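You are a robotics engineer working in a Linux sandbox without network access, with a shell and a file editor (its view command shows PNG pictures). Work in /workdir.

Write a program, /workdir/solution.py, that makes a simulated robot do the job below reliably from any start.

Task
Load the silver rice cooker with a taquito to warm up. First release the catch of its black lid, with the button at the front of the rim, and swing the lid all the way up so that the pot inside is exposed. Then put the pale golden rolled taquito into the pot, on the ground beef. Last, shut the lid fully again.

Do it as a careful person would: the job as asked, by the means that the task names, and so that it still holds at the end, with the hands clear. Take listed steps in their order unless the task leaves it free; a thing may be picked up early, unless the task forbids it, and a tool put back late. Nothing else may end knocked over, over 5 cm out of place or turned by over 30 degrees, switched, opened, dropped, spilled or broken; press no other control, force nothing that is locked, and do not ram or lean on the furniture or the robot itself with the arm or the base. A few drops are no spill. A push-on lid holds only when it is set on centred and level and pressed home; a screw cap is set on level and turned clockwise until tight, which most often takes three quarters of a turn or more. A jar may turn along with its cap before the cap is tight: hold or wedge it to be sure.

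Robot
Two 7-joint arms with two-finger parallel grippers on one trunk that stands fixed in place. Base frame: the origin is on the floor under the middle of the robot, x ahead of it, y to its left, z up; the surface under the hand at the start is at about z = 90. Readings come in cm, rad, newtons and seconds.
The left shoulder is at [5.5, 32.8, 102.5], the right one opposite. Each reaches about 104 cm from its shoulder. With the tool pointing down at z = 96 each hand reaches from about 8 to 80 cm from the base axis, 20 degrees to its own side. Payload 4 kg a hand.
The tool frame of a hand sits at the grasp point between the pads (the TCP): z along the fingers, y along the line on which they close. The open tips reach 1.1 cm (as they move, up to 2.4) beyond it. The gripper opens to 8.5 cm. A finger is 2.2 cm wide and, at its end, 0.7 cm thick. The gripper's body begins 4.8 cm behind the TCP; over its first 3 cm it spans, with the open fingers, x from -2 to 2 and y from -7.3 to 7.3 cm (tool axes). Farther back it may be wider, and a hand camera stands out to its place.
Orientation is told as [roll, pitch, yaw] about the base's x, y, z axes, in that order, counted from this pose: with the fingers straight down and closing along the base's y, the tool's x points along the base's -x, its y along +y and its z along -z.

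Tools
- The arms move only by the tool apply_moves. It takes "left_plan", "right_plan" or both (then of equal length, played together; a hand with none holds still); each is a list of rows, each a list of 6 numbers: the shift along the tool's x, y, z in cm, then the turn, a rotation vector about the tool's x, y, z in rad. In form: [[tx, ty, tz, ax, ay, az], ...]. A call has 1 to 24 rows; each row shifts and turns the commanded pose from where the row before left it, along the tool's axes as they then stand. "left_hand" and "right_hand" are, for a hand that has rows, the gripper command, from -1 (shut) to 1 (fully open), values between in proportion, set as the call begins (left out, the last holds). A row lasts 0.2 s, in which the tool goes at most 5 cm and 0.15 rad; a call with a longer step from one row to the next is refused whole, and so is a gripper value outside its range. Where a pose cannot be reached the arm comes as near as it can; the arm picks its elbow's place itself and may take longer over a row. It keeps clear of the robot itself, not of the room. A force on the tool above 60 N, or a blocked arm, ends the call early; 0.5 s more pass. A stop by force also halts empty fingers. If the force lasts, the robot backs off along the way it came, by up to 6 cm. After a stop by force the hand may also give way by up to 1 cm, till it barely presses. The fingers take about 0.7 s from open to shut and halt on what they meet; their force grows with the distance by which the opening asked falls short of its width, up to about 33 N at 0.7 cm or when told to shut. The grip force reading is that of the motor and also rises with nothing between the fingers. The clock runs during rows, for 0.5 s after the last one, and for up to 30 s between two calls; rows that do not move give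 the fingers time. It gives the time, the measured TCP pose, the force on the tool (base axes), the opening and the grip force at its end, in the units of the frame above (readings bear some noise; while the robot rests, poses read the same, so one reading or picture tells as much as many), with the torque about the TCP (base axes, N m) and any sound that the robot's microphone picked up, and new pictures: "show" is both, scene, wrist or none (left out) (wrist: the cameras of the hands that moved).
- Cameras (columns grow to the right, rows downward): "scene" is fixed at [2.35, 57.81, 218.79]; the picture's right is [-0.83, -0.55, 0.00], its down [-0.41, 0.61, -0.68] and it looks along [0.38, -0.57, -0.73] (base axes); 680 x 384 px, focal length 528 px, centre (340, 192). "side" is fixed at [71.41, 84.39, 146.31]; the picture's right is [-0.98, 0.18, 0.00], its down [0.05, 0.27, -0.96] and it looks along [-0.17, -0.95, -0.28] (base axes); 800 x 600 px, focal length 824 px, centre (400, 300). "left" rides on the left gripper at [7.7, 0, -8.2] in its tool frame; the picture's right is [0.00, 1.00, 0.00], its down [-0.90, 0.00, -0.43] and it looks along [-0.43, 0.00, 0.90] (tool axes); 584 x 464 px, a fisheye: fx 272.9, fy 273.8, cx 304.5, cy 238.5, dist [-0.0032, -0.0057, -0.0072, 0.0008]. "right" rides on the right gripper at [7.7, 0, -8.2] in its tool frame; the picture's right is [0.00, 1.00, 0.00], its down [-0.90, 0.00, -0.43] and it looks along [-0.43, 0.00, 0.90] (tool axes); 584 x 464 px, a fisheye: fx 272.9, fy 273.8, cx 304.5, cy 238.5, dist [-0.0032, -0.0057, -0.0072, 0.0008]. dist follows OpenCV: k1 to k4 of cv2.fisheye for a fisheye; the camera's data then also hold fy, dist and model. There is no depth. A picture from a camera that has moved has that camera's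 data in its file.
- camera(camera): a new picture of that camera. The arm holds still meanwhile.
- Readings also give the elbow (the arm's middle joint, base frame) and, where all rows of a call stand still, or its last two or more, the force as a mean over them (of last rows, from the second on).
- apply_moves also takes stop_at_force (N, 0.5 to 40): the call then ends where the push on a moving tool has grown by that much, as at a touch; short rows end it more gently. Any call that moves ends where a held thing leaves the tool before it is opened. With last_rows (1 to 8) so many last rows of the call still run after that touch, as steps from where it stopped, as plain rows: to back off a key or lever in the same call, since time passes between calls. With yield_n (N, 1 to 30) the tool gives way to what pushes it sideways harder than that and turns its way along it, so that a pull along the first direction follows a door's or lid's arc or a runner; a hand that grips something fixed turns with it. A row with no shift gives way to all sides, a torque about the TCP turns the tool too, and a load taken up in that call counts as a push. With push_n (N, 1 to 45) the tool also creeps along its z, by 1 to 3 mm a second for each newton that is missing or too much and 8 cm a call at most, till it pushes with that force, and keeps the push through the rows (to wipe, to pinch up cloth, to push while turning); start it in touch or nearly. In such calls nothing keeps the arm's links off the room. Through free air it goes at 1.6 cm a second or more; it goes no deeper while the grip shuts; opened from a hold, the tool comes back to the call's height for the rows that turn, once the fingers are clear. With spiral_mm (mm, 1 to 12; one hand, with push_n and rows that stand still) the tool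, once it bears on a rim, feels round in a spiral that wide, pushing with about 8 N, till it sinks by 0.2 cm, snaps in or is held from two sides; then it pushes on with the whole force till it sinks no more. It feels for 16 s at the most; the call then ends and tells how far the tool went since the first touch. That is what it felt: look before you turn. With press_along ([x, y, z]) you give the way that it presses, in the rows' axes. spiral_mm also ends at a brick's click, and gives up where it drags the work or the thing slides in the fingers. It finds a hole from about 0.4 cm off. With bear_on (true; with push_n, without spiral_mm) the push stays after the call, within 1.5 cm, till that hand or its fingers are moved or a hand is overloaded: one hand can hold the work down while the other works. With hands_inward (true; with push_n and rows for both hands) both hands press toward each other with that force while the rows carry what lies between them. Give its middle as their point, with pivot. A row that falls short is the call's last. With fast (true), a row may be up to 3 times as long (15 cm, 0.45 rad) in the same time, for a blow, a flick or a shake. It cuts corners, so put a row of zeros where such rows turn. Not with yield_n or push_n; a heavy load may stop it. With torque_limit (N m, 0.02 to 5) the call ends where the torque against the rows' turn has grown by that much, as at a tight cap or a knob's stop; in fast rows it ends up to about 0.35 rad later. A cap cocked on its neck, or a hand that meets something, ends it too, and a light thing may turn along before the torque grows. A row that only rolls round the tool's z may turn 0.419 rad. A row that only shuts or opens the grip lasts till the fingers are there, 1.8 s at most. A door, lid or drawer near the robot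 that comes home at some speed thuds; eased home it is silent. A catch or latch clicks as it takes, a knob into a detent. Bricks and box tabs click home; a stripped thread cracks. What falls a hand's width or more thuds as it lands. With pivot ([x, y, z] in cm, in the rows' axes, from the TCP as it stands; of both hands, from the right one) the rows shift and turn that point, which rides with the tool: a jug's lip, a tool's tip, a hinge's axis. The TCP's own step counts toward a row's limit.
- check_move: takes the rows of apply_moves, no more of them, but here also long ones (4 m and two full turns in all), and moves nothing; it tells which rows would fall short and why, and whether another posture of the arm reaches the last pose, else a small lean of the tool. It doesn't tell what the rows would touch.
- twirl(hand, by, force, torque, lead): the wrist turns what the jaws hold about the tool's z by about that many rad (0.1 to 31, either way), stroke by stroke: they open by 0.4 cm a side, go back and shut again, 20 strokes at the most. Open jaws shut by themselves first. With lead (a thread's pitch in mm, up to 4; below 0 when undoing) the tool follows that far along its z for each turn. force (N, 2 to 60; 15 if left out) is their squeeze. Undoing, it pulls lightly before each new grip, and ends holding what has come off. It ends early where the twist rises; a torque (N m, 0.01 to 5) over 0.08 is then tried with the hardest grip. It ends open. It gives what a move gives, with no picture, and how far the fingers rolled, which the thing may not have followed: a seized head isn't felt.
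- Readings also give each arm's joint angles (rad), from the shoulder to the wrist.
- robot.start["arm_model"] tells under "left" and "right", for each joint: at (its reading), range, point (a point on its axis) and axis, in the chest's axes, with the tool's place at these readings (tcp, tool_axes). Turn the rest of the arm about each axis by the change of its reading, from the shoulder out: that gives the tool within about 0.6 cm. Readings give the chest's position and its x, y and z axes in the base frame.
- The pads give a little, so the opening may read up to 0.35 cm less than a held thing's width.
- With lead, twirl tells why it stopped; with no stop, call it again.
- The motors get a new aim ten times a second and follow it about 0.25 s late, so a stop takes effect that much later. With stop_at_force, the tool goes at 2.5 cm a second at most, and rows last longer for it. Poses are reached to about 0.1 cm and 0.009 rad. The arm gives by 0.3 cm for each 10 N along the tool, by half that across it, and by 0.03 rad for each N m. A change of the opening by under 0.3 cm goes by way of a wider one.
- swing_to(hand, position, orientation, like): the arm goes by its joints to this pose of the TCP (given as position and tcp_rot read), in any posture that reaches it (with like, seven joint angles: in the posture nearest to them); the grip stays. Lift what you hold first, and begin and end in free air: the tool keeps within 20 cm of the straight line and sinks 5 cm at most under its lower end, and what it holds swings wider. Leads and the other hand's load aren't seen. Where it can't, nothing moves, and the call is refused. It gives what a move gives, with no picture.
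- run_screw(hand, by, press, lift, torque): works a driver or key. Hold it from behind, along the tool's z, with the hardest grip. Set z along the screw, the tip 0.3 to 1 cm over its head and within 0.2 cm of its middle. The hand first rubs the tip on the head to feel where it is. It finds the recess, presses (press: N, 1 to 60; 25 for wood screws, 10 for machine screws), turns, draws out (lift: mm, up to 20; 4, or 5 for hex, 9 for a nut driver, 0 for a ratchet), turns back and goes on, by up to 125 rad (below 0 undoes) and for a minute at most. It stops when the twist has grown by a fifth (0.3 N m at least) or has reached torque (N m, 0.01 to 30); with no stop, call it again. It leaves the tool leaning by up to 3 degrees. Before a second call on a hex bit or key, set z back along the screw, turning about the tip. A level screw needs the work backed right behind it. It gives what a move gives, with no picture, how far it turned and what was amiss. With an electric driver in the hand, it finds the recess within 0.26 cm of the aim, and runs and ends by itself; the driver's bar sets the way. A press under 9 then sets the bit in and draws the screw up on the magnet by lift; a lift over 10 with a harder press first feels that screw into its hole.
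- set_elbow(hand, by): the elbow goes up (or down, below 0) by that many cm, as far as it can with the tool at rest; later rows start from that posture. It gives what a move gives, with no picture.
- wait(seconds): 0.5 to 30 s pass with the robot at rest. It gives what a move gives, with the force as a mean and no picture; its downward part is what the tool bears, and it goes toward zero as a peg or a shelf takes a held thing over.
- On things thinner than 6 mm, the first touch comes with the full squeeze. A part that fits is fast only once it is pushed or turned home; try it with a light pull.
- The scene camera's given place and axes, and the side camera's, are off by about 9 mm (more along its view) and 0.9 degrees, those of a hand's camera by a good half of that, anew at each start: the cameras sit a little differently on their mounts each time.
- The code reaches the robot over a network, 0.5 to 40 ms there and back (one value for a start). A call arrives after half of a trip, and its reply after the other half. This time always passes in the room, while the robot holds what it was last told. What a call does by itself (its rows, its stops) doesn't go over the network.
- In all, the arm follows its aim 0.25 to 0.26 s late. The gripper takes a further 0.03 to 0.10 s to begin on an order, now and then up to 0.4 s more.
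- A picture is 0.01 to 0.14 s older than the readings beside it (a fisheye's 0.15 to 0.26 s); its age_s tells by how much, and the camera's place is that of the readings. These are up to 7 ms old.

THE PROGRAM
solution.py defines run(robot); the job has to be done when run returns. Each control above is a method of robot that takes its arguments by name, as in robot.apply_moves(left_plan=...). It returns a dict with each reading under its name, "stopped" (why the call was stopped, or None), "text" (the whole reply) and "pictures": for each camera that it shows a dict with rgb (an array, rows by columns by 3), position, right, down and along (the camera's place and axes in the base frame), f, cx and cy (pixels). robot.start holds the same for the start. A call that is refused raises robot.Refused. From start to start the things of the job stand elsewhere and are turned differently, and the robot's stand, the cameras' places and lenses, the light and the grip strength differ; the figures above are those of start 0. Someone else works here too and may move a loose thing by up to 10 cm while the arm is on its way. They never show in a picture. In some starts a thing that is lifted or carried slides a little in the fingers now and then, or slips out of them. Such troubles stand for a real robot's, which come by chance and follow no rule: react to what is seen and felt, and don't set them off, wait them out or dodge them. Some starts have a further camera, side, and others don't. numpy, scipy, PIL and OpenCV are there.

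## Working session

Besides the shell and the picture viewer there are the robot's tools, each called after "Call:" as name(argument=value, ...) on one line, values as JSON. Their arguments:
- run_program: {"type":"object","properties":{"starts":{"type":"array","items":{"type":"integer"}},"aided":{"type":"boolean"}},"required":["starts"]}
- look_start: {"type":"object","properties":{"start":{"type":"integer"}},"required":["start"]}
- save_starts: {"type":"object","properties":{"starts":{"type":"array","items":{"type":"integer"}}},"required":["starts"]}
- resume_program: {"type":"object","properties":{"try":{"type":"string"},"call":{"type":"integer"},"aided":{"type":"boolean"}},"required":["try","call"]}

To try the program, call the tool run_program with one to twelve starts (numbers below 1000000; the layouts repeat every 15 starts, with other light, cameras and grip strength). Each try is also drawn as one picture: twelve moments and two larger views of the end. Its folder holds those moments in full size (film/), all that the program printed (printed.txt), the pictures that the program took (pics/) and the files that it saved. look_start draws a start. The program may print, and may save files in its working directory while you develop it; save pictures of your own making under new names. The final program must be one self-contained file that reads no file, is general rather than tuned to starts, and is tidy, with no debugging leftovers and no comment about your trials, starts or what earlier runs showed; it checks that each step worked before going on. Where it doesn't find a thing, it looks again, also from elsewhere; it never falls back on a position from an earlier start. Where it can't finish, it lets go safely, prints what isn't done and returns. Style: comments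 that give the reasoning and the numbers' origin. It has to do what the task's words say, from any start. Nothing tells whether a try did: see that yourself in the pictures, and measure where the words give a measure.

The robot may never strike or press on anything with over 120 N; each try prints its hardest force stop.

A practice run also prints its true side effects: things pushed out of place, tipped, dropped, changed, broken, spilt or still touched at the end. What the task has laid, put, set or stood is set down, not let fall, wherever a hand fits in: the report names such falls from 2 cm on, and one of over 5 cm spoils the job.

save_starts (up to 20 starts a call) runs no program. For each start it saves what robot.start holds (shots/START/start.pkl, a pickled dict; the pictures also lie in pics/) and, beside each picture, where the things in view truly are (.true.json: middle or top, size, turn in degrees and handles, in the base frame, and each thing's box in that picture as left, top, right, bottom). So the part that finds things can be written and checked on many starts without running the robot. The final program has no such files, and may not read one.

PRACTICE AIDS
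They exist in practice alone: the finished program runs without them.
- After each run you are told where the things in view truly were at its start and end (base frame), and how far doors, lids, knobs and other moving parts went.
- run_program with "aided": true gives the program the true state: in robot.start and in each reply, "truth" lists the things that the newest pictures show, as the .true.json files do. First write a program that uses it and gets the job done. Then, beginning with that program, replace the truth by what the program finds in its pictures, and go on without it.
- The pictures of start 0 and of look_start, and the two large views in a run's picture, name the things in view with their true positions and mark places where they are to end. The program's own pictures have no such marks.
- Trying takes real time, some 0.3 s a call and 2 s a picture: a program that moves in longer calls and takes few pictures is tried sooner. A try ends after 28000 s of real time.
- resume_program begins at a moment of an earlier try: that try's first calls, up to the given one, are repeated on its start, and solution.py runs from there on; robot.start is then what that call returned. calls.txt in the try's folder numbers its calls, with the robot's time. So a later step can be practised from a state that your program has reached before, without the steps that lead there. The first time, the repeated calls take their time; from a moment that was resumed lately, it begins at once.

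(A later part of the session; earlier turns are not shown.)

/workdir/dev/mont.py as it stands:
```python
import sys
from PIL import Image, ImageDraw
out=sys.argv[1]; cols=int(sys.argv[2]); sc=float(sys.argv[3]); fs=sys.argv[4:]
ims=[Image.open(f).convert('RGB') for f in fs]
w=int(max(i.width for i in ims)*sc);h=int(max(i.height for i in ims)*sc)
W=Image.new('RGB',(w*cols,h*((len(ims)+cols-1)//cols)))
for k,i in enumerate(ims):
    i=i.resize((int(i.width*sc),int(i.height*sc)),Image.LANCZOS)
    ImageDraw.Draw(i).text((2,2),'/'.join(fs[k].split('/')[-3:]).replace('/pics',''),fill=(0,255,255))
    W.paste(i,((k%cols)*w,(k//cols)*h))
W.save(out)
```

View /tmp/m1.png

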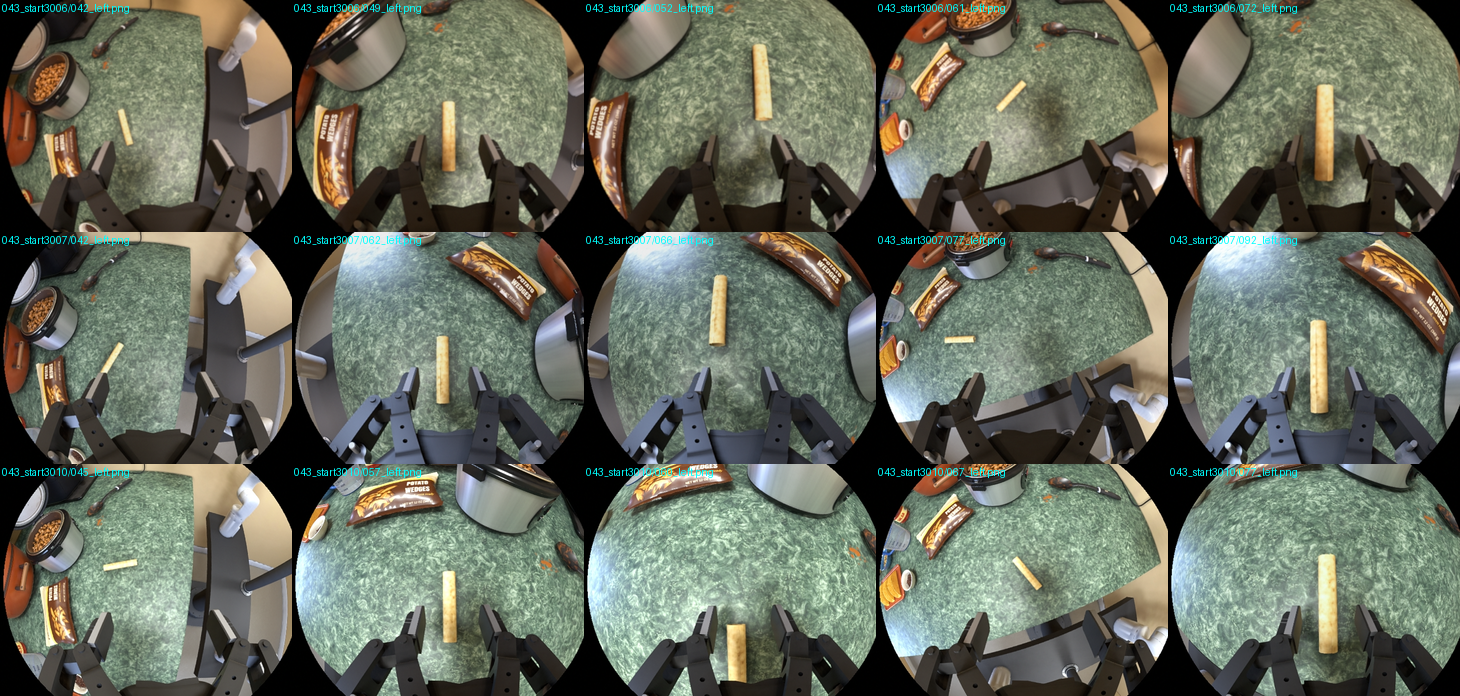

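Call:
run_program(starts=[3012,3013,3014,14087,27395,40418,55631,68902,77740,250013,512345,888887])

```text
start 3012: the program ran to its end; ended at 109 s after 79 calls; force stops 0; side effects: none; picture: runs/044_start3012/film.png
truly, at the start (base frame, cm): rice cooker lid middle [72.6, 11.7, 108.1], turned to 1.2 degrees (shut 0.0, open 91.0); taquito middle [37.1, 11.7, 90.9], turned -82.0 degrees; black air fryer plug middle [49.0, -48.8, 106.2], turned -180.0 degrees; cooking spoon middle [60.5, -21.5, 91.5], turned 68.0 degrees; lid release button middle [63.5, 18.0, 102.8], slid to -0.0 (shut 0.0, open 0.4); potato wedge bag middle [65.8, 37.1, 92.0]; small bowl middle [52.0, 59.5, 92.0], turned -90.0 degrees; packet drawer middle [39.6, -28.9, 74.2], slid to 0.0 (shut 0.0, open 34.0); linen drawer middle [39.6, 13.4, 74.2], slid to 0.0 (shut 0.0, open 34.0); rice cooker middle [73.0, 11.4, 98.2], turned -124.0 degrees
truly, at the end (base frame, cm): rice cooker lid middle [72.6, 11.7, 108.1], turned to 1.2 degrees (shut 0.0, open 91.0); taquito middle [72.2, 11.7, 103.5], turned -34.0 degrees; lid release button middle [63.5, 18.0, 102.8], slid to -0.0 (shut 0.0, open 0.4); potato wedge bag middle [65.8, 37.1, 92.0]; rice cooker middle [73.0, 11.4, 98.2], turned -124.0 degrees; orange air fryer heat dial middle [82.4, 35.8, 116.7], turned to 0.0 degrees (shut 0.0, open 240.0); orange air fryer timer dial middle [85.3, 23.4, 116.7], turned to 0.0 degrees (shut 0.0, open 240.0); orange air fryer basket middle [92.5, 31.6, 100.2], turned -77.0 degrees; small bowl middle [52.0, 59.5, 92.0], turned -90.0 degrees; cooking spoon middle [60.5, -21.5, 91.5], turned 68.0 degrees; black air fryer heat dial middle [86.1, -26.8, 114.9], turned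 to 0.0 degrees (shut 0.0, open 240.0); linen drawer middle [39.6, 13.4, 74.2], slid to 0.0 (shut 0.0, open 34.0)
truly, parts that move: rice cooker lid turns from 0 (shut) to 91 (open) degrees: 1.2 at the start, -0 to 91 on the way, 1.2 at the end; lid release button slides from 0 (shut) to 4 (open) mm: -0 at the start, -0 to 3.1 on the way, -0 at the end; packet drawer slides from 0 (shut) to 340 (open) mm: 0 at the start, 0 to 0 on the way, 0 at the end; linen drawer slides from 0 (shut) to 340 (open) mm: 0 at the start, 0 to 0 on the way, 0 at the end; orange air fryer timer dial turns from 0 (shut) to 240 (open) degrees: 0 at the start, 0 to 0 on the way, 0 at the end; orange air fryer heat dial turns from 0 (shut) to 240 (open) degrees: 0 at the start, 0 to 0 on the way, 0 at the end; cook button slides from 0 (shut) to 2 (open) mm: -0 at the start, -0 to -0 on the way, -0 at the end; warm button slides from 0 (shut) to 2 (open) mm: -0 at the start, -0 to -0 on the way, -0 at the end
Done: the taquito was laid on the beef and the lid is shut.

start 3013: the program ran to its end; ended at 117 s after 83 calls; force stops 0; side effects: none; picture: runs/044_start3013/film.png
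truly, at the start (base frame, cm): rice cooker lid middle [82.6, 6.7, 108.1], turned to 1.2 degrees (shut 0.0, open 91.0); taquito middle [39.5, -12.6, 90.9], turned -168.0 degrees; black air fryer plug middle [59.0, -53.8, 106.2], turned -180.0 degrees; cooking spoon middle [70.5, -26.5, 91.5], turned 68.0 degrees; lid release button middle [73.5, 13.0, 102.8], slid to -0.0 (shut 0.0, open 0.4); potato wedge bag middle [75.8, 32.1, 92.0]; cook button middle [76.0, -2.1, 96.3], slid to -0.0 (shut 0.0, open 0.2)
truly, at the end (base frame, cm): rice cooker lid middle [82.6, 6.7, 108.1], turned to 1.2 degrees (shut 0.0, open 91.0); taquito middle [82.0, 6.7, 103.5], turned 145.0 degrees; lid release button middle [73.5, 13.0, 102.8], slid to -0.0 (shut 0.0, open 0.4); potato wedge bag middle [75.8, 32.1, 92.0]; cook button middle [76.0, -2.1, 96.3], slid to -0.0 (shut 0.0, open 0.2); rice cooker middle [83.0, 6.4, 98.2], turned -124.0 degrees; orange air fryer heat dial middle [92.4, 30.8, 116.7], turned to 0.0 degrees (shut 0.0, open 240.0); orange air fryer timer dial middle [95.3, 18.4, 116.7], turned to 0.0 degrees (shut 0.0, open 240.0); orange air fryer basket middle [102.5, 26.6, 100.2], turned -77.0 degrees; cooking spoon middle [70.5, -26.5, 91.5], turned 68.0 degrees; small bowl middle [62.0, 54.5, 92.0], turned -90.0 degrees; black air fryer heat dial middle [96.1, -31.8, 114.9], turned to 0.0 degrees (shut 0.0, open 240.0)
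truly, parts that move: rice cooker lid turns from 0 (shut) to 91 (open) degrees: 1.2 at the start, -0 to 91 on the way, 1.2 at the end; lid release button slides from 0 (shut) to 4 (open) mm: -0 at the start, -0 to 3.1 on the way, -0 at the end; cook button slides from 0 (shut) to 2 (open) mm: -0 at the start, -0 to -0 on the way, -0 at the end; warm button slides from 0 (shut) to 2 (open) mm: -0 at the start, -0 to -0 on the way, -0 at the end; orange air fryer heat dial turns from 0 (shut) to 240 (open) degrees: 0 at the start, 0 to 0 on the way, 0 at the end; orange air fryer timer dial turns from 0 (shut) to 240 (open) degrees: 0 at the start, 0 to 0 on the way, 0 at the end; black air fryer heat dial turns from 0 (shut) to 240 (open) degrees: 0 at the start, 0 to 0 on the way, 0 at the end; black air fryer timer dial turns from 0 (shut) to 240 (open) degrees: 0 at the start, 0 to 0 on the way, 0 at the end
Done: the taquito was laid on the beef and the lid is shut.

start 3014: the program ran to its end; ended at 113 s after 81 calls; force stops 0; side effects: none; picture: runs/044_start3014/film.png
truly, at the start (base frame, cm): rice cooker lid middle [77.6, 1.7, 108.1], turned to 1.2 degrees (shut 0.0, open 91.0); taquito middle [42.6, -11.7, 90.9], turned 44.0 degrees; black air fryer plug middle [54.0, -58.8, 106.2], turned -180.0 degrees; small bowl middle [57.0, 49.5, 92.0], turned -90.0 degrees; cooking spoon middle [65.5, -31.5, 91.5], turned 68.0 degrees; packet drawer middle [44.6, -38.9, 74.2], slid to 0.0 (shut 0.0, open 34.0); potato wedge bag middle [70.8, 27.1, 92.0]; lid release button middle [68.5, 8.0, 102.8], slid to -0.0 (shut 0.0, open 0.4); taco shell middle [60.2, 62.3, 93.2], turned 4.0 degrees
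truly, at the end (base frame, cm): rice cooker lid middle [77.6, 1.7, 108.1], turned to 1.2 degrees (shut 0.0, open 91.0); taquito middle [77.1, 1.8, 103.4], turned 145.0 degrees; lid release button middle [68.5, 8.0, 102.8], slid to -0.0 (shut 0.0, open 0.4); potato wedge bag middle [70.8, 27.1, 92.0]; cook button middle [71.0, -7.1, 96.3], slid to -0.0 (shut 0.0, open 0.2); rice cooker middle [78.0, 1.4, 98.2], turned -124.0 degrees; orange air fryer heat dial middle [87.4, 25.8, 116.7], turned to 0.0 degrees (shut 0.0, open 240.0); orange air fryer timer dial middle [90.3, 13.4, 116.7], turned to 0.0 degrees (shut 0.0, open 240.0); orange air fryer basket middle [97.5, 21.6, 100.2], turned -77.0 degrees; small bowl middle [57.0, 49.5, 92.0], turned -90.0 degrees; cooking spoon middle [65.5, -31.5, 91.5], turned 68.0 degrees; black air fryer heat dial middle [91.1, -36.8, 114.9], turned to 0.0 degrees (shut 0.0, open 240.0); linen drawer middle [44.6, 3.4, 74.2], slid to 0.0 (shut 0.0, open 34.0)
truly, parts that move: rice cooker lid turns from 0 (shut) to 91 (open) degrees: 1.2 at the start, -0 to 91 on the way, 1.2 at the end; packet drawer slides from 0 (shut) to 340 (open) mm: 0 at the start, 0 to 0 on the way, 0 at the end; lid release button slides from 0 (shut) to 4 (open) mm: -0 at the start, -0 to 3.1 on the way, -0 at the end; linen drawer slides from 0 (shut) to 340 (open) mm: 0 at the start, 0 to 0 on the way, 0 at the end; cook button slides from 0 (shut) to 2 (open) mm: -0 at the start, -0 to -0 on the way, -0 at the end; orange air fryer heat dial turns from 0 (shut) to 240 (open) degrees: 0 at the start, 0 to 0 on the way, 0 at the end; orange air fryer timer dial turns from 0 (shut) to 240 (open) degrees: 0 at the start, 0 to 0 on the way, 0 at the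 end; warm button slides from 0 (shut) to 2 (open) mm: -0 at the start, -0 to -0 on the way, -0 at the end
Done: the taquito was laid on the beef and the lid is shut.

start 14087: the program ran to its end; ended at 113 s after 85 calls; force stops 0; side effects: none; picture: runs/044_start14087/film.png
truly, at the start (base frame, cm): rice cooker lid middle [77.6, 6.7, 108.1], turned to 1.2 degrees (shut 0.0, open 91.0); taquito middle [42.1, 10.3, 90.9], turned 13.0 degrees; black air fryer plug middle [54.0, -53.8, 106.2], turned -180.0 degrees; cooking spoon middle [65.5, -26.5, 91.5], turned 68.0 degrees; small bowl middle [57.0, 54.5, 92.0], turned -90.0 degrees; lid release button middle [68.5, 13.0, 102.8], slid to -0.0 (shut 0.0, open 0.4); potato wedge bag middle [70.8, 32.1, 92.0]
truly, at the end (base frame, cm): rice cooker lid middle [77.6, 6.7, 108.1], turned to 1.2 degrees (shut 0.0, open 91.0); taquito middle [77.1, 6.7, 103.5], turned -34.0 degrees; lid release button middle [68.5, 13.0, 102.8], slid to -0.0 (shut 0.0, open 0.4); potato wedge bag middle [70.8, 32.1, 92.0]; cook button middle [71.0, -2.1, 96.3], slid to -0.0 (shut 0.0, open 0.2); rice cooker middle [78.0, 6.4, 98.2], turned -124.0 degrees; orange air fryer heat dial middle [87.4, 30.8, 116.7], turned to 0.0 degrees (shut 0.0, open 240.0); orange air fryer timer dial middle [90.3, 18.4, 116.7], turned to 0.0 degrees (shut 0.0, open 240.0); orange air fryer basket middle [97.5, 26.6, 100.2], turned -77.0 degrees; cooking spoon middle [65.5, -26.5, 91.5], turned 68.0 degrees; small bowl middle [57.0, 54.5, 92.0], turned -90.0 degrees; black air fryer heat dial middle [91.1, -31.8, 114.9], turned to 0.0 degrees (shut 0.0, open 240.0)
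truly, parts that move: rice cooker lid turns from 0 (shut) to 91 (open) degrees: 1.2 at the start, 0 to 91 on the way, 1.2 at the end; lid release button slides from 0 (shut) to 4 (open) mm: -0 at the start, -0 to 3 on the way, -0 at the end; cook button slides from 0 (shut) to 2 (open) mm: -0 at the start, -0 to -0 on the way, -0 at the end; warm button slides from 0 (shut) to 2 (open) mm: -0 at the start, -0 to -0 on the way, -0 at the end; orange air fryer heat dial turns from 0 (shut) to 240 (open) degrees: 0 at the start, 0 to 0 on the way, 0 at the end; orange air fryer timer dial turns from 0 (shut) to 240 (open) degrees: 0 at the start, 0 to 0 on the way, 0 at the end; black air fryer heat dial turns from 0 (shut) to 240 (open) degrees: 0 at the start, 0 to 0 on the way, 0 at the end; black air fryer timer dial turns from 0 (shut) to 240 (open) degrees: 0 at the start, 0 to 0 on the way, 0 at the end
Done: the taquito was laid on the beef and the lid is shut.

start 27395: the program ran to its end; ended at 116 s after 85 calls; force stops 0; side effects: none; picture: runs/044_start27395/film.png
truly, at the start (base frame, cm): rice cooker lid middle [77.6, 6.7, 108.1], turned to 1.2 degrees (shut 0.0, open 91.0); taquito middle [39.7, 5.4, 90.9], turned 17.0 degrees; black air fryer plug middle [54.0, -53.8, 106.2], turned -180.0 degrees; cooking spoon middle [65.5, -26.5, 91.5], turned 68.0 degrees; small bowl middle [57.0, 54.5, 92.0], turned -90.0 degrees; lid release button middle [68.5, 13.0, 102.8], slid to -0.0 (shut 0.0, open 0.4); potato wedge bag middle [70.8, 32.1, 92.0]
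truly, at the end (base frame, cm): rice cooker lid middle [77.6, 6.7, 108.1], turned to 1.2 degrees (shut 0.0, open 91.0); taquito middle [77.4, 6.5, 103.4], turned -35.0 degrees; lid release button middle [68.5, 13.0, 102.8], slid to -0.0 (shut 0.0, open 0.4); potato wedge bag middle [70.8, 32.1, 92.0]; cook button middle [71.0, -2.1, 96.3], slid to -0.0 (shut 0.0, open 0.2); rice cooker middle [78.0, 6.4, 98.2], turned -124.0 degrees; orange air fryer heat dial middle [87.4, 30.8, 116.7], turned to 0.0 degrees (shut 0.0, open 240.0); orange air fryer timer dial middle [90.3, 18.4, 116.7], turned to 0.0 degrees (shut 0.0, open 240.0); orange air fryer basket middle [97.5, 26.6, 100.2], turned -77.0 degrees; cooking spoon middle [65.5, -26.5, 91.5], turned 68.0 degrees; small bowl middle [57.0, 54.5, 92.0], turned -90.0 degrees; black air fryer heat dial middle [91.1, -31.8, 114.9], turned to 0.0 degrees (shut 0.0, open 240.0)
truly, parts that move: rice cooker lid turns from 0 (shut) to 91 (open) degrees: 1.2 at the start, -0 to 91 on the way, 1.2 at the end; lid release button slides from 0 (shut) to 4 (open) mm: -0 at the start, -0 to 3.2 on the way, -0 at the end; cook button slides from 0 (shut) to 2 (open) mm: -0 at the start, -0 to -0 on the way, -0 at the end; warm button slides from 0 (shut) to 2 (open) mm: -0 at the start, -0 to -0 on the way, -0 at the end; orange air fryer heat dial turns from 0 (shut) to 240 (open) degrees: 0 at the start, 0 to 0 on the way, 0 at the end; orange air fryer timer dial turns from 0 (shut) to 240 (open) degrees: 0 at the start, 0 to 0 on the way, 0 at the end; black air fryer heat dial turns from 0 (shut) to 240 (open) degrees: 0 at the start, 0 to 0 on the way, 0 at the end; black air fryer timer dial turns from 0 (shut) to 240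 (open) degrees: 0 at the start, 0 to 0 on the way, 0 at the end
Done: the taquito was laid on the beef and the lid is shut.

start 40418: the program ran to its end; ended at 120 s after 86 calls; force stops 0; side effects: none; picture: runs/044_start40418/film.png
truly, at the start (base frame, cm): rice cooker lid middle [82.6, 6.7, 108.1], turned to 1.2 degrees (shut 0.0, open 91.0); taquito middle [41.7, -8.8, 90.9], turned -6.0 degrees; inner pot middle [82.5, 6.8, 99.8], turned -124.0 degrees; black air fryer plug middle [59.0, -53.8, 106.2], turned -180.0 degrees; cooking spoon middle [70.5, -26.5, 91.5], turned 68.0 degrees; small bowl middle [62.0, 54.5, 92.0], turned -90.0 degrees; packet drawer middle [49.6, -33.9, 74.2], slid to 0.0 (shut 0.0, open 34.0); lid release button middle [73.5, 13.0, 102.8], slid to -0.0 (shut 0.0, open 0.4); potato wedge bag middle [75.8, 32.1, 92.0]
truly, at the end (base frame, cm): rice cooker lid middle [82.6, 6.7, 108.1], turned to 1.2 degrees (shut 0.0, open 91.0); taquito middle [82.1, 6.7, 103.4], turned -35.0 degrees; inner pot middle [82.5, 6.8, 99.8], turned -124.0 degrees; lid release button middle [73.5, 13.0, 102.8], slid to -0.0 (shut 0.0, open 0.4); potato wedge bag middle [75.8, 32.1, 92.0]; rice cooker middle [83.0, 6.4, 98.2], turned -124.0 degrees; orange air fryer heat dial middle [92.4, 30.8, 116.7], turned to 0.0 degrees (shut 0.0, open 240.0); orange air fryer timer dial middle [95.3, 18.4, 116.7], turned to 0.0 degrees (shut 0.0, open 240.0); cooking spoon middle [70.5, -26.5, 91.5], turned 68.0 degrees; orange air fryer basket middle [102.5, 26.6, 100.2], turned -77.0 degrees; small bowl middle [62.0, 54.5, 92.0], turned -90.0 degrees; black air fryer heat dial middle [96.1, -31.8, 114.9], turned to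 0.0 degrees (shut 0.0, open 240.0); linen drawer middle [49.6, 8.4, 74.2], slid to 0.0 (shut 0.0, open 34.0)
truly, parts that move: rice cooker lid turns from 0 (shut) to 91 (open) degrees: 1.2 at the start, -0 to 91 on the way, 1.2 at the end; packet drawer slides from 0 (shut) to 340 (open) mm: 0 at the start, 0 to 0 on the way, 0 at the end; lid release button slides from 0 (shut) to 4 (open) mm: -0 at the start, -0 to 2.9 on the way, -0 at the end; linen drawer slides from 0 (shut) to 340 (open) mm: 0 at the start, 0 to 0 on the way, 0 at the end; cook button slides from 0 (shut) to 2 (open) mm: -0 at the start, -0 to -0 on the way, -0 at the end; warm button slides from 0 (shut) to 2 (open) mm: -0 at the start, -0 to -0 on the way, -0 at the end; orange air fryer heat dial turns from 0 (shut) to 240 (open) degrees: 0 at the start, 0 to 0 on the way, 0 at the end; orange air fryer timer dial turns from 0 (shut) to 240 (open) degrees: 0 at the start, 0 to 0 on the way, 0 at the end
Done: the taquito was laid on the beef and the lid is shut.

start 55631: the program ran to its end; ended at 111 s after 81 calls; force stops 0; side effects: none; picture: runs/044_start55631/film.png
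truly, at the start (base frame, cm): rice cooker lid middle [82.6, 6.7, 108.1], turned to 1.2 degrees (shut 0.0, open 91.0); taquito middle [51.7, 3.3, 90.9], turned -10.0 degrees; black air fryer plug middle [59.0, -53.8, 106.2], turned -180.0 degrees; cooking spoon middle [70.5, -26.5, 91.5], turned 68.0 degrees; small bowl middle [62.0, 54.5, 92.0], turned -90.0 degrees; packet drawer middle [49.6, -33.9, 74.2], slid to 0.0 (shut 0.0, open 34.0); lid release button middle [73.5, 13.0, 102.8], slid to -0.0 (shut 0.0, open 0.4); potato wedge bag middle [75.8, 32.1, 92.0]
truly, at the end (base frame, cm): rice cooker lid middle [82.6, 6.7, 108.1], turned to 1.2 degrees (shut 0.0, open 91.0); taquito middle [82.1, 6.7, 103.5], turned -34.0 degrees; lid release button middle [73.5, 13.0, 102.8], slid to -0.0 (shut 0.0, open 0.4); potato wedge bag middle [75.8, 32.1, 92.0]; cook button middle [76.0, -2.1, 96.3], slid to -0.0 (shut 0.0, open 0.2); rice cooker middle [83.0, 6.4, 98.2], turned -124.0 degrees; orange air fryer heat dial middle [92.4, 30.8, 116.7], turned to 0.0 degrees (shut 0.0, open 240.0); orange air fryer timer dial middle [95.3, 18.4, 116.7], turned to 0.0 degrees (shut 0.0, open 240.0); small bowl middle [62.0, 54.5, 92.0], turned -90.0 degrees; orange air fryer basket middle [102.5, 26.6, 100.2], turned -77.0 degrees; cooking spoon middle [70.5, -26.5, 91.5], turned 68.0 degrees; black air fryer heat dial middle [96.1, -31.8, 114.9], turned to 0.0 degrees (shut 0.0, open 240.0); linen drawer middle [49.6, 8.4, 74.2], slid to 0.0 (shut 0.0, open 34.0)
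truly, parts that move: rice cooker lid turns from 0 (shut) to 91 (open) degrees: 1.2 at the start, -0 to 91 on the way, 1.2 at the end; packet drawer slides from 0 (shut) to 340 (open) mm: 0 at the start, 0 to 0 on the way, 0 at the end; lid release button slides from 0 (shut) to 4 (open) mm: -0 at the start, -0 to 3 on the way, -0 at the end; linen drawer slides from 0 (shut) to 340 (open) mm: 0 at the start, 0 to 0 on the way, 0 at the end; cook button slides from 0 (shut) to 2 (open) mm: -0 at the start, -0 to -0 on the way, -0 at the end; warm button slides from 0 (shut) to 2 (open) mm: -0 at the start, -0 to -0 on the way, -0 at the end; orange air fryer heat dial turns from 0 (shut) to 240 (open) degrees: 0 at the start, 0 to 0 on the way, 0 at the end; orange air fryer timer dial turns from 0 (shut) to 240 (open) degrees: 0 at the start, 0 to 0 on the way, 0 at the end
Done: the taquito was laid on the beef and the lid is shut.

start 68902: the program ran to its end; ended at 122 s after 90 calls; force stops 0; side effects: none; picture: runs/044_start68902/film.png
truly, at the start (base frame, cm): rice cooker lid middle [82.6, 6.7, 108.1], turned to 1.2 degrees (shut 0.0, open 91.0); taquito middle [54.3, 15.5, 90.9], turned 70.0 degrees; black air fryer plug middle [59.0, -53.8, 106.2], turned -180.0 degrees; cooking spoon middle [70.5, -26.5, 91.5], turned 68.0 degrees; small bowl middle [62.0, 54.5, 92.0], turned -90.0 degrees; lid release button middle [73.5, 13.0, 102.8], slid to -0.0 (shut 0.0, open 0.4); potato wedge bag middle [75.8, 32.1, 92.0]; cook button middle [76.0, -2.1, 96.3], slid to -0.0 (shut 0.0, open 0.2)
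truly, at the end (base frame, cm): rice cooker lid middle [82.6, 6.7, 108.1], turned to 1.2 degrees (shut 0.0, open 91.0); taquito middle [82.1, 6.7, 103.5], turned -35.0 degrees; lid release button middle [73.5, 13.0, 102.8], slid to -0.0 (shut 0.0, open 0.4); potato wedge bag middle [75.8, 32.1, 92.0]; cook button middle [76.0, -2.1, 96.3], slid to -0.0 (shut 0.0, open 0.2); rice cooker middle [83.0, 6.4, 98.2], turned -124.0 degrees; orange air fryer heat dial middle [92.4, 30.8, 116.7], turned to 0.0 degrees (shut 0.0, open 240.0); orange air fryer timer dial middle [95.3, 18.4, 116.7], turned to 0.0 degrees (shut 0.0, open 240.0); orange air fryer basket middle [102.5, 26.6, 100.2], turned -77.0 degrees; small bowl middle [62.0, 54.5, 92.0], turned -90.0 degrees; cooking spoon middle [70.5, -26.5, 91.5], turned 68.0 degrees; black air fryer heat dial middle [96.1, -31.8, 114.9], turned to 0.0 degrees (shut 0.0, open 240.0)
truly, parts that move: rice cooker lid turns from 0 (shut) to 91 (open) degrees: 1.2 at the start, -0 to 91 on the way, 1.2 at the end; lid release button slides from 0 (shut) to 4 (open) mm: -0 at the start, -0 to 3 on the way, -0 at the end; cook button slides from 0 (shut) to 2 (open) mm: -0 at the start, -0 to -0 on the way, -0 at the end; warm button slides from 0 (shut) to 2 (open) mm: -0 at the start, -0 to -0 on the way, -0 at the end; orange air fryer heat dial turns from 0 (shut) to 240 (open) degrees: 0 at the start, 0 to 0 on the way, 0 at the end; orange air fryer timer dial turns from 0 (shut) to 240 (open) degrees: 0 at the start, 0 to 0 on the way, 0 at the end; black air fryer heat dial turns from 0 (shut) to 240 (open) degrees: 0 at the start, 0 to 0 on the way, 0 at the end; black air fryer timer dial turns from 0 (shut) to 240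 (open) degrees: 0 at the start, 0 to 0 on the way, 0 at the end
Done: the taquito was laid on the beef and the lid is shut.

start 77740: the program ran to its end; ended at 113 s after 85 calls; force stops 0; side effects: none; picture: runs/044_start77740/film.png
truly, at the start (base frame, cm): rice cooker lid middle [82.6, 1.7, 108.1], turned to 1.2 degrees (shut 0.0, open 91.0); taquito middle [54.8, 5.7, 90.9], turned -161.0 degrees; black air fryer plug middle [59.0, -58.8, 106.2], turned -180.0 degrees; small bowl middle [62.0, 49.5, 92.0], turned -90.0 degrees; cooking spoon middle [70.5, -31.5, 91.5], turned 68.0 degrees; potato wedge bag middle [75.8, 27.1, 92.0]; taco shell middle [65.2, 62.3, 93.2], turned 4.0 degrees
truly, at the end (base frame, cm): rice cooker lid middle [82.6, 1.7, 108.1], turned to 1.2 degrees (shut 0.0, open 91.0); taquito middle [82.1, 1.7, 103.5], turned 146.0 degrees; lid release button middle [73.5, 8.0, 102.8], slid to -0.0 (shut 0.0, open 0.4); potato wedge bag middle [75.8, 27.1, 92.0]; cook button middle [76.0, -7.1, 96.3], slid to -0.0 (shut 0.0, open 0.2); rice cooker middle [83.0, 1.4, 98.2], turned -124.0 degrees; orange air fryer heat dial middle [92.4, 25.8, 116.7], turned to 0.0 degrees (shut 0.0, open 240.0); orange air fryer timer dial middle [95.3, 13.4, 116.7], turned to 0.0 degrees (shut 0.0, open 240.0); orange air fryer basket middle [102.5, 21.6, 100.2], turned -77.0 degrees; small bowl middle [62.0, 49.5, 92.0], turned -90.0 degrees; cooking spoon middle [70.5, -31.5, 91.5], turned 68.0 degrees; black air fryer heat dial middle [96.1, -36.8, 114.9], turned to 0.0 degrees (shut 0.0, open 240.0)
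truly, parts that move: rice cooker lid turns from 0 (shut) to 91 (open) degrees: 1.2 at the start, -0 to 91 on the way, 1.2 at the end; lid release button slides from 0 (shut) to 4 (open) mm: -0 at the start, -0 to 2.9 on the way, -0 at the end; cook button slides from 0 (shut) to 2 (open) mm: -0 at the start, -0 to -0 on the way, -0 at the end; orange air fryer heat dial turns from 0 (shut) to 240 (open) degrees: 0 at the start, 0 to 0 on the way, 0 at the end; orange air fryer timer dial turns from 0 (shut) to 240 (open) degrees: 0 at the start, 0 to 0 on the way, 0 at the end; warm button slides from 0 (shut) to 2 (open) mm: -0 at the start, -0 to -0 on the way, -0 at the end; black air fryer heat dial turns from 0 (shut) to 240 (open) degrees: 0 at the start, 0 to 0 on the way, 0 at the end; black air fryer timer dial turns from 0 (shut) to 240 (open) degrees: 0 at the start, 0 to 0 on the way, 0 at the end
Done: the taquito was laid on the beef and the lid is shut.

start 250013: the program ran to its end; ended at 175 s after 148 calls; force stops 0; side effects: none; picture: runs/044_start250013/film.png
truly, at the start (base frame, cm): rice cooker lid middle [82.6, 6.7, 108.1], turned to 1.2 degrees (shut 0.0, open 91.0); taquito middle [41.7, -8.8, 90.9], turned -6.0 degrees; inner pot middle [82.5, 6.8, 99.8], turned -124.0 degrees; black air fryer plug middle [59.0, -53.8, 106.2], turned -180.0 degrees; cooking spoon middle [70.5, -26.5, 91.5], turned 68.0 degrees; small bowl middle [62.0, 54.5, 92.0], turned -90.0 degrees; lid release button middle [73.5, 13.0, 102.8], slid to -0.0 (shut 0.0, open 0.4); potato wedge bag middle [75.8, 32.1, 92.0]; cook button middle [76.0, -2.1, 96.3], slid to -0.0 (shut 0.0, open 0.2)
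truly, at the end (base frame, cm): rice cooker lid middle [82.6, 6.7, 108.1], turned to 1.2 degrees (shut 0.0, open 91.0); taquito middle [82.0, 6.7, 103.5], turned -34.0 degrees; inner pot middle [82.5, 6.8, 99.8], turned -124.0 degrees; lid release button middle [73.5, 13.0, 102.8], slid to -0.0 (shut 0.0, open 0.4); potato wedge bag middle [75.8, 32.1, 92.0]; cook button middle [76.0, -2.1, 96.3], slid to -0.0 (shut 0.0, open 0.2); rice cooker middle [83.0, 6.4, 98.2], turned -124.0 degrees; orange air fryer heat dial middle [92.4, 30.8, 116.7], turned to 0.0 degrees (shut 0.0, open 240.0); orange air fryer timer dial middle [95.3, 18.4, 116.7], turned to 0.0 degrees (shut 0.0, open 240.0); orange air fryer basket middle [102.5, 26.6, 100.2], turned -77.0 degrees; small bowl middle [62.0, 54.5, 92.0], turned -90.0 degrees; cooking spoon middle [70.5, -26.5, 91.5], turned 68.0 degrees; black air fryer heat dial middle [96.1, -31.8, 114.9], turned to 0.0 degrees (shut 0.0, open 240.0)
truly, parts that move: rice cooker lid turns from 0 (shut) to 91 (open) degrees: 1.2 at the start, -0 to 91 on the way, 1.2 at the end; lid release button slides from 0 (shut) to 4 (open) mm: -0 at the start, -0 to 3.1 on the way, -0 at the end; cook button slides from 0 (shut) to 2 (open) mm: -0 at the start, -0 to -0 on the way, -0 at the end; warm button slides from 0 (shut) to 2 (open) mm: -0 at the start, -0 to -0 on the way, -0 at the end; orange air fryer heat dial turns from 0 (shut) to 240 (open) degrees: 0 at the start, 0 to 0 on the way, 0 at the end; orange air fryer timer dial turns from 0 (shut) to 240 (open) degrees: 0 at the start, 0 to 0 on the way, 0 at the end; black air fryer heat dial turns from 0 (shut) to 240 (open) degrees: 0 at the start, 0 to 0 on the way, 0 at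 the end; black air fryer timer dial turns from 0 (shut) to 240 (open) degrees: 0 at the start, 0 to 0 on the way, 0 at the end
Looking for it again: the taquito slipped out of the fingers.
Done: the taquito was laid on the beef and the lid is shut.

start 512345: the program ran to its end; ended at 118 s after 85 calls; force stops 0; side effects: none; picture: runs/044_start512345/film.png
truly, at the start (base frame, cm): rice cooker lid middle [77.6, 6.7, 108.1], turned to 1.2 degrees (shut 0.0, open 91.0); taquito middle [39.7, 5.4, 90.9], turned 17.0 degrees; black air fryer plug middle [54.0, -53.8, 106.2], turned -180.0 degrees; cooking spoon middle [65.5, -26.5, 91.5], turned 68.0 degrees; small bowl middle [57.0, 54.5, 92.0], turned -90.0 degrees; lid release button middle [68.5, 13.0, 102.8], slid to -0.0 (shut 0.0, open 0.4); potato wedge bag middle [70.8, 32.1, 92.0]; black air fryer heat dial middle [91.1, -31.8, 114.9], turned to 0.0 degrees (shut 0.0, open 240.0); cook button middle [71.0, -2.1, 96.3], slid to -0.0 (shut 0.0, open 0.2); warm button middle [74.3, -3.7, 96.3], slid to -0.0 (shut 0.0, open 0.2); black air fryer timer dial middle [91.1, -41.8, 114.9], turned to 0.0 degrees (shut 0.0, open 240.0); black air fryer cord middle [83.6, -53.2, 91.7]
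truly, at the end (base frame, cm): rice cooker lid middle [77.6, 6.7, 108.1], turned to 1.2 degrees (shut 0.0, open 91.0); taquito middle [77.0, 6.7, 103.5], turned -35.0 degrees; lid release button middle [68.5, 13.0, 102.8], slid to -0.0 (shut 0.0, open 0.4); potato wedge bag middle [70.8, 32.1, 92.0]; rice cooker middle [78.0, 6.4, 98.2], turned -124.0 degrees; orange air fryer heat dial middle [87.4, 30.8, 116.7], turned to 0.0 degrees (shut 0.0, open 240.0); orange air fryer timer dial middle [90.3, 18.4, 116.7], turned to 0.0 degrees (shut 0.0, open 240.0); small bowl middle [57.0, 54.5, 92.0], turned -90.0 degrees; orange air fryer basket middle [97.5, 26.6, 100.2], turned -77.0 degrees; cooking spoon middle [65.5, -26.5, 91.5], turned 68.0 degrees; black air fryer heat dial middle [91.1, -31.8, 114.9], turned to 0.0 degrees (shut 0.0, open 240.0)
truly, parts that move: rice cooker lid turns from 0 (shut) to 91 (open) degrees: 1.2 at the start, -0 to 91 on the way, 1.2 at the end; lid release button slides from 0 (shut) to 4 (open) mm: -0 at the start, -0 to 3 on the way, -0 at the end; black air fryer heat dial turns from 0 (shut) to 240 (open) degrees: 0 at the start, 0 to 0 on the way, 0 at the end; cook button slides from 0 (shut) to 2 (open) mm: -0 at the start, -0 to -0 on the way, -0 at the end; warm button slides from 0 (shut) to 2 (open) mm: -0 at the start, -0 to -0 on the way, -0 at the end; black air fryer timer dial turns from 0 (shut) to 240 (open) degrees: 0 at the start, 0 to 0 on the way, 0 at the end; orange air fryer heat dial turns from 0 (shut) to 240 (open) degrees: 0 at the start, 0 to 0 on the way, 0 at the end; orange air fryer timer dial turns from 0 (shut) to 240 (open) degrees: 0 at the start, 0 to 0 on the way, 0 at the end
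Done: the taquito was laid on the beef and the lid is shut.

start 888887: the program ran to its end; ended at 135 s after 103 calls; force stops 0; side effects: none; picture: runs/044_start888887/film.png
truly, at the start (base frame, cm): rice cooker lid middle [77.6, 6.7, 108.1], turned to 1.2 degrees (shut 0.0, open 91.0); taquito middle [42.1, 10.3, 90.9], turned 13.0 degrees; black air fryer plug middle [54.0, -53.8, 106.2], turned -180.0 degrees; cooking spoon middle [65.5, -26.5, 91.5], turned 68.0 degrees; small bowl middle [57.0, 54.5, 92.0], turned -90.0 degrees; lid release button middle [68.5, 13.0, 102.8], slid to -0.0 (shut 0.0, open 0.4); packet drawer middle [44.6, -33.9, 74.2], slid to 0.0 (shut 0.0, open 34.0); potato wedge bag middle [70.8, 32.1, 92.0]; black air fryer heat dial middle [91.1, -31.8, 114.9], turned to 0.0 degrees (shut 0.0, open 240.0); cook button middle [71.0, -2.1, 96.3], slid to -0.0 (shut 0.0, open 0.2); warm button middle [74.3, -3.7, 96.3], slid to -0.0 (shut 0.0, open 0.2); black air fryer timer dial middle [91.1, -41.8, 114.9], turned to 0.0 degrees (shut 0.0, open 240.0); black air fryer cord middle [83.6, -53.2, 91.7]
truly, at the end (base frame, cm): rice cooker lid middle [77.6, 6.7, 108.1], turned to 1.2 degrees (shut 0.0, open 91.0); taquito middle [77.2, 6.6, 103.5], turned -35.0 degrees; lid release button middle [68.5, 13.0, 102.8], slid to -0.0 (shut 0.0, open 0.4); potato wedge bag middle [70.8, 32.1, 92.0]; cook button middle [71.0, -2.1, 96.3], slid to -0.0 (shut 0.0, open 0.2); rice cooker middle [78.0, 6.4, 98.2], turned -124.0 degrees; orange air fryer heat dial middle [87.4, 30.8, 116.7], turned to 0.0 degrees (shut 0.0, open 240.0); orange air fryer timer dial middle [90.3, 18.4, 116.7], turned to 0.0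 degrees (shut 0.0, open 240.0); small bowl middle [57.0, 54.5, 92.0], turned -90.0 degrees; orange air fryer basket middle [97.5, 26.6, 100.2], turned -77.0 degrees; cooking spoon middle [65.5, -26.5, 91.5], turned 68.0 degrees; black air fryer heat dial middle [91.1, -31.8, 114.9], turned to 0.0 degrees (shut 0.0, open 240.0); linen drawer middle [44.6, 8.4, 74.2], slid to 0.0 (shut 0.0, open 34.0)
truly, parts that move: rice cooker lid turns from 0 (shut) to 91 (open) degrees: 1.2 at the start, -0 to 91 on the way, 1.2 at the end; lid release button slides from 0 (shut) to 4 (open) mm: -0 at the start, -0 to 3 on the way, -0 at the end; packet drawer slides from 0 (shut) to 340 (open) mm: 0 at the start, 0 to 0 on the way, 0 at the end; black air fryer heat dial turns from 0 (shut) to 240 (open) degrees: 0 at the start, 0 to 0 on the way, 0 at the end; cook button slides from 0 (shut) to 2 (open) mm: -0 at the start, -0 to -0 on the way, -0 at the end; warm button slides from 0 (shut) to 2 (open) mm: -0 at the start, -0 to -0 on the way, -0 at the end; black air fryer timer dial turns from 0 (shut) to 240 (open) degrees: 0 at the start, 0 to 0 on the way, 0 at the end; linen drawer slides from 0 (shut) to 340 (open) mm: 0 at the start, 0 to 0 on the way, 0 at the end
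Done: the taquito was laid on the beef and the lid is shut.
```

```bash
cd /workdir; for s in 250013 888887; do echo == $s; awk '{printf "%s:%s ", $2, substr($4,1,3)}' runs/044_start$s/calls.txt; echo; done
python3 dev/mont.py /tmp/m2.png 6 0.42 $(ls runs/044_start250013/pics/*_left.png | tail -n +8) $(ls runs/044_start888887/pics/*_left.png | tail -n +9 | head -6)
python3 dev/mont.py /tmp/m3.png 6 0.42 $(for d in runs/043_* runs/044_*; do ls $d/pics/*_left.png | tail -n 4 | head -1; done)
```

```text
== 250013
8.8:swi 17.0:swi 18.6:app 19.6:wai 19.6:cam 23.1:app 24.1:wai 24.1:cam 25.4:app 26.4:wai 26.4:cam 28.8:app 29.8:wai 29.8:cam 31.6:app 32.9:set 33.9:wai 33.9:cam 35.3:app 36.7:app 37.8:app 38.8:wai 38.8:cam 41.0:app 43.5:app 45.2:app 46.1:app 47.0:app 48.0:wai 48.0:cam 49.1:app 50.0:app 51.0:app 51.9:app 52.8:app 53.8:wai 53.8:cam 54.6:che 55.6:app 56.5:app 57.5:app 58.9:app 61.3:set 62.9:app 63.9:app 64.9:wai 64.9:cam 65.8:app 66.8:wai 66.8:cam 67.8:app 68.7:app 69.7:app 70.7:app 71.6:app 72.6:wai 72.6:cam 73.8:che 74.8:app 75.7:app 76.6:app 77.6:app 78.6:wai 78.6:cam 79.5:app 80.5:wai 80.5:cam 80.6:che 81.3:app 83.9:app 84.7:app 86.2:app 87.1:app 89.4:app 90.4:wai 90.4:cam 92.4:app 93.4:wai 94.1:app 95.0:app 95.9:app 96.9:wai 96.9:cam 97.9:app 98.9:wai 98.9:cam 100.0:app 101.2:app 102.2:wai 102.2:cam 103.9:app 105.0:app 106.7:app 107.7:wai 107.7:cam 108.8:app 109.9:app 110.8:app 111.9:app 112.9:app 113.8:app 114.9:wai 114.9:cam 115.7:che 117.1:app 118.0:app 118.9:app 119.8:app 120.9:app 121.9:wai 121.9:cam 122.8:app 123.8:wai 123.8:cam 123.9:che 124.8:app 127.3:app 128.0:app 130.0:app 131.6:app 132.5:app 133.5:wai 133.5:cam 136.3:app 137.0:app 139.5:app 142.0:app 143.9:app 144.8:app 145.8:wai 145.8:cam 146.9:app 148.2:app 149.2:wai 149.2:cam 151.6:app 158.4:swi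 159.1:app 160.2:wai 160.2:cam 161.9:app 165.5:app 168.7:app 170.8:app 173.1:app 173.8:app 174.8:wai 174.8:cam 
== 888887
8.8:swi 17.0:swi 18.7:app 19.7:wai 19.7:cam 23.1:app 24.1:wai 24.1:cam 25.4:app 26.5:wai 26.5:cam 28.8:app 29.9:wai 29.9:cam 31.8:app 34.3:set 35.3:wai 35.3:cam 37.0:app 38.6:app 39.6:wai 39.7:cam 41.9:app 44.4:app 46.0:app 47.2:app 48.1:app 49.1:wai 49.1:cam 50.4:app 51.6:app 52.5:app 53.5:app 54.4:app 55.4:wai 55.5:cam 56.4:che 57.5:app 58.5:app 59.4:app 60.4:app 61.5:app 62.7:app 64.1:app 65.6:set 66.6:wai 66.6:cam 67.7:app 69.5:set 70.5:wai 70.6:cam 71.5:app 72.5:app 73.5:app 74.5:app 75.5:wai 75.5:cam 76.5:che 77.6:app 78.6:app 79.6:app 80.4:set 81.5:wai 81.5:cam 82.5:app 83.3:set 84.3:wai 84.3:cam 84.4:che 85.1:app 87.5:app 88.3:app 89.8:app 90.7:app 93.8:app 94.8:wai 94.8:cam 97.0:app 97.9:app 100.0:app 101.8:app 103.5:app 104.4:app 105.4:wai 105.5:cam 106.7:app 107.6:set 108.7:app 109.7:wai 109.8:cam 112.2:app 119.2:swi 119.9:app 120.9:wai 121.0:cam 122.8:app 126.3:app 128.9:app 130.9:app 133.2:app 133.9:app 134.9:wai 135.0:cam 
```

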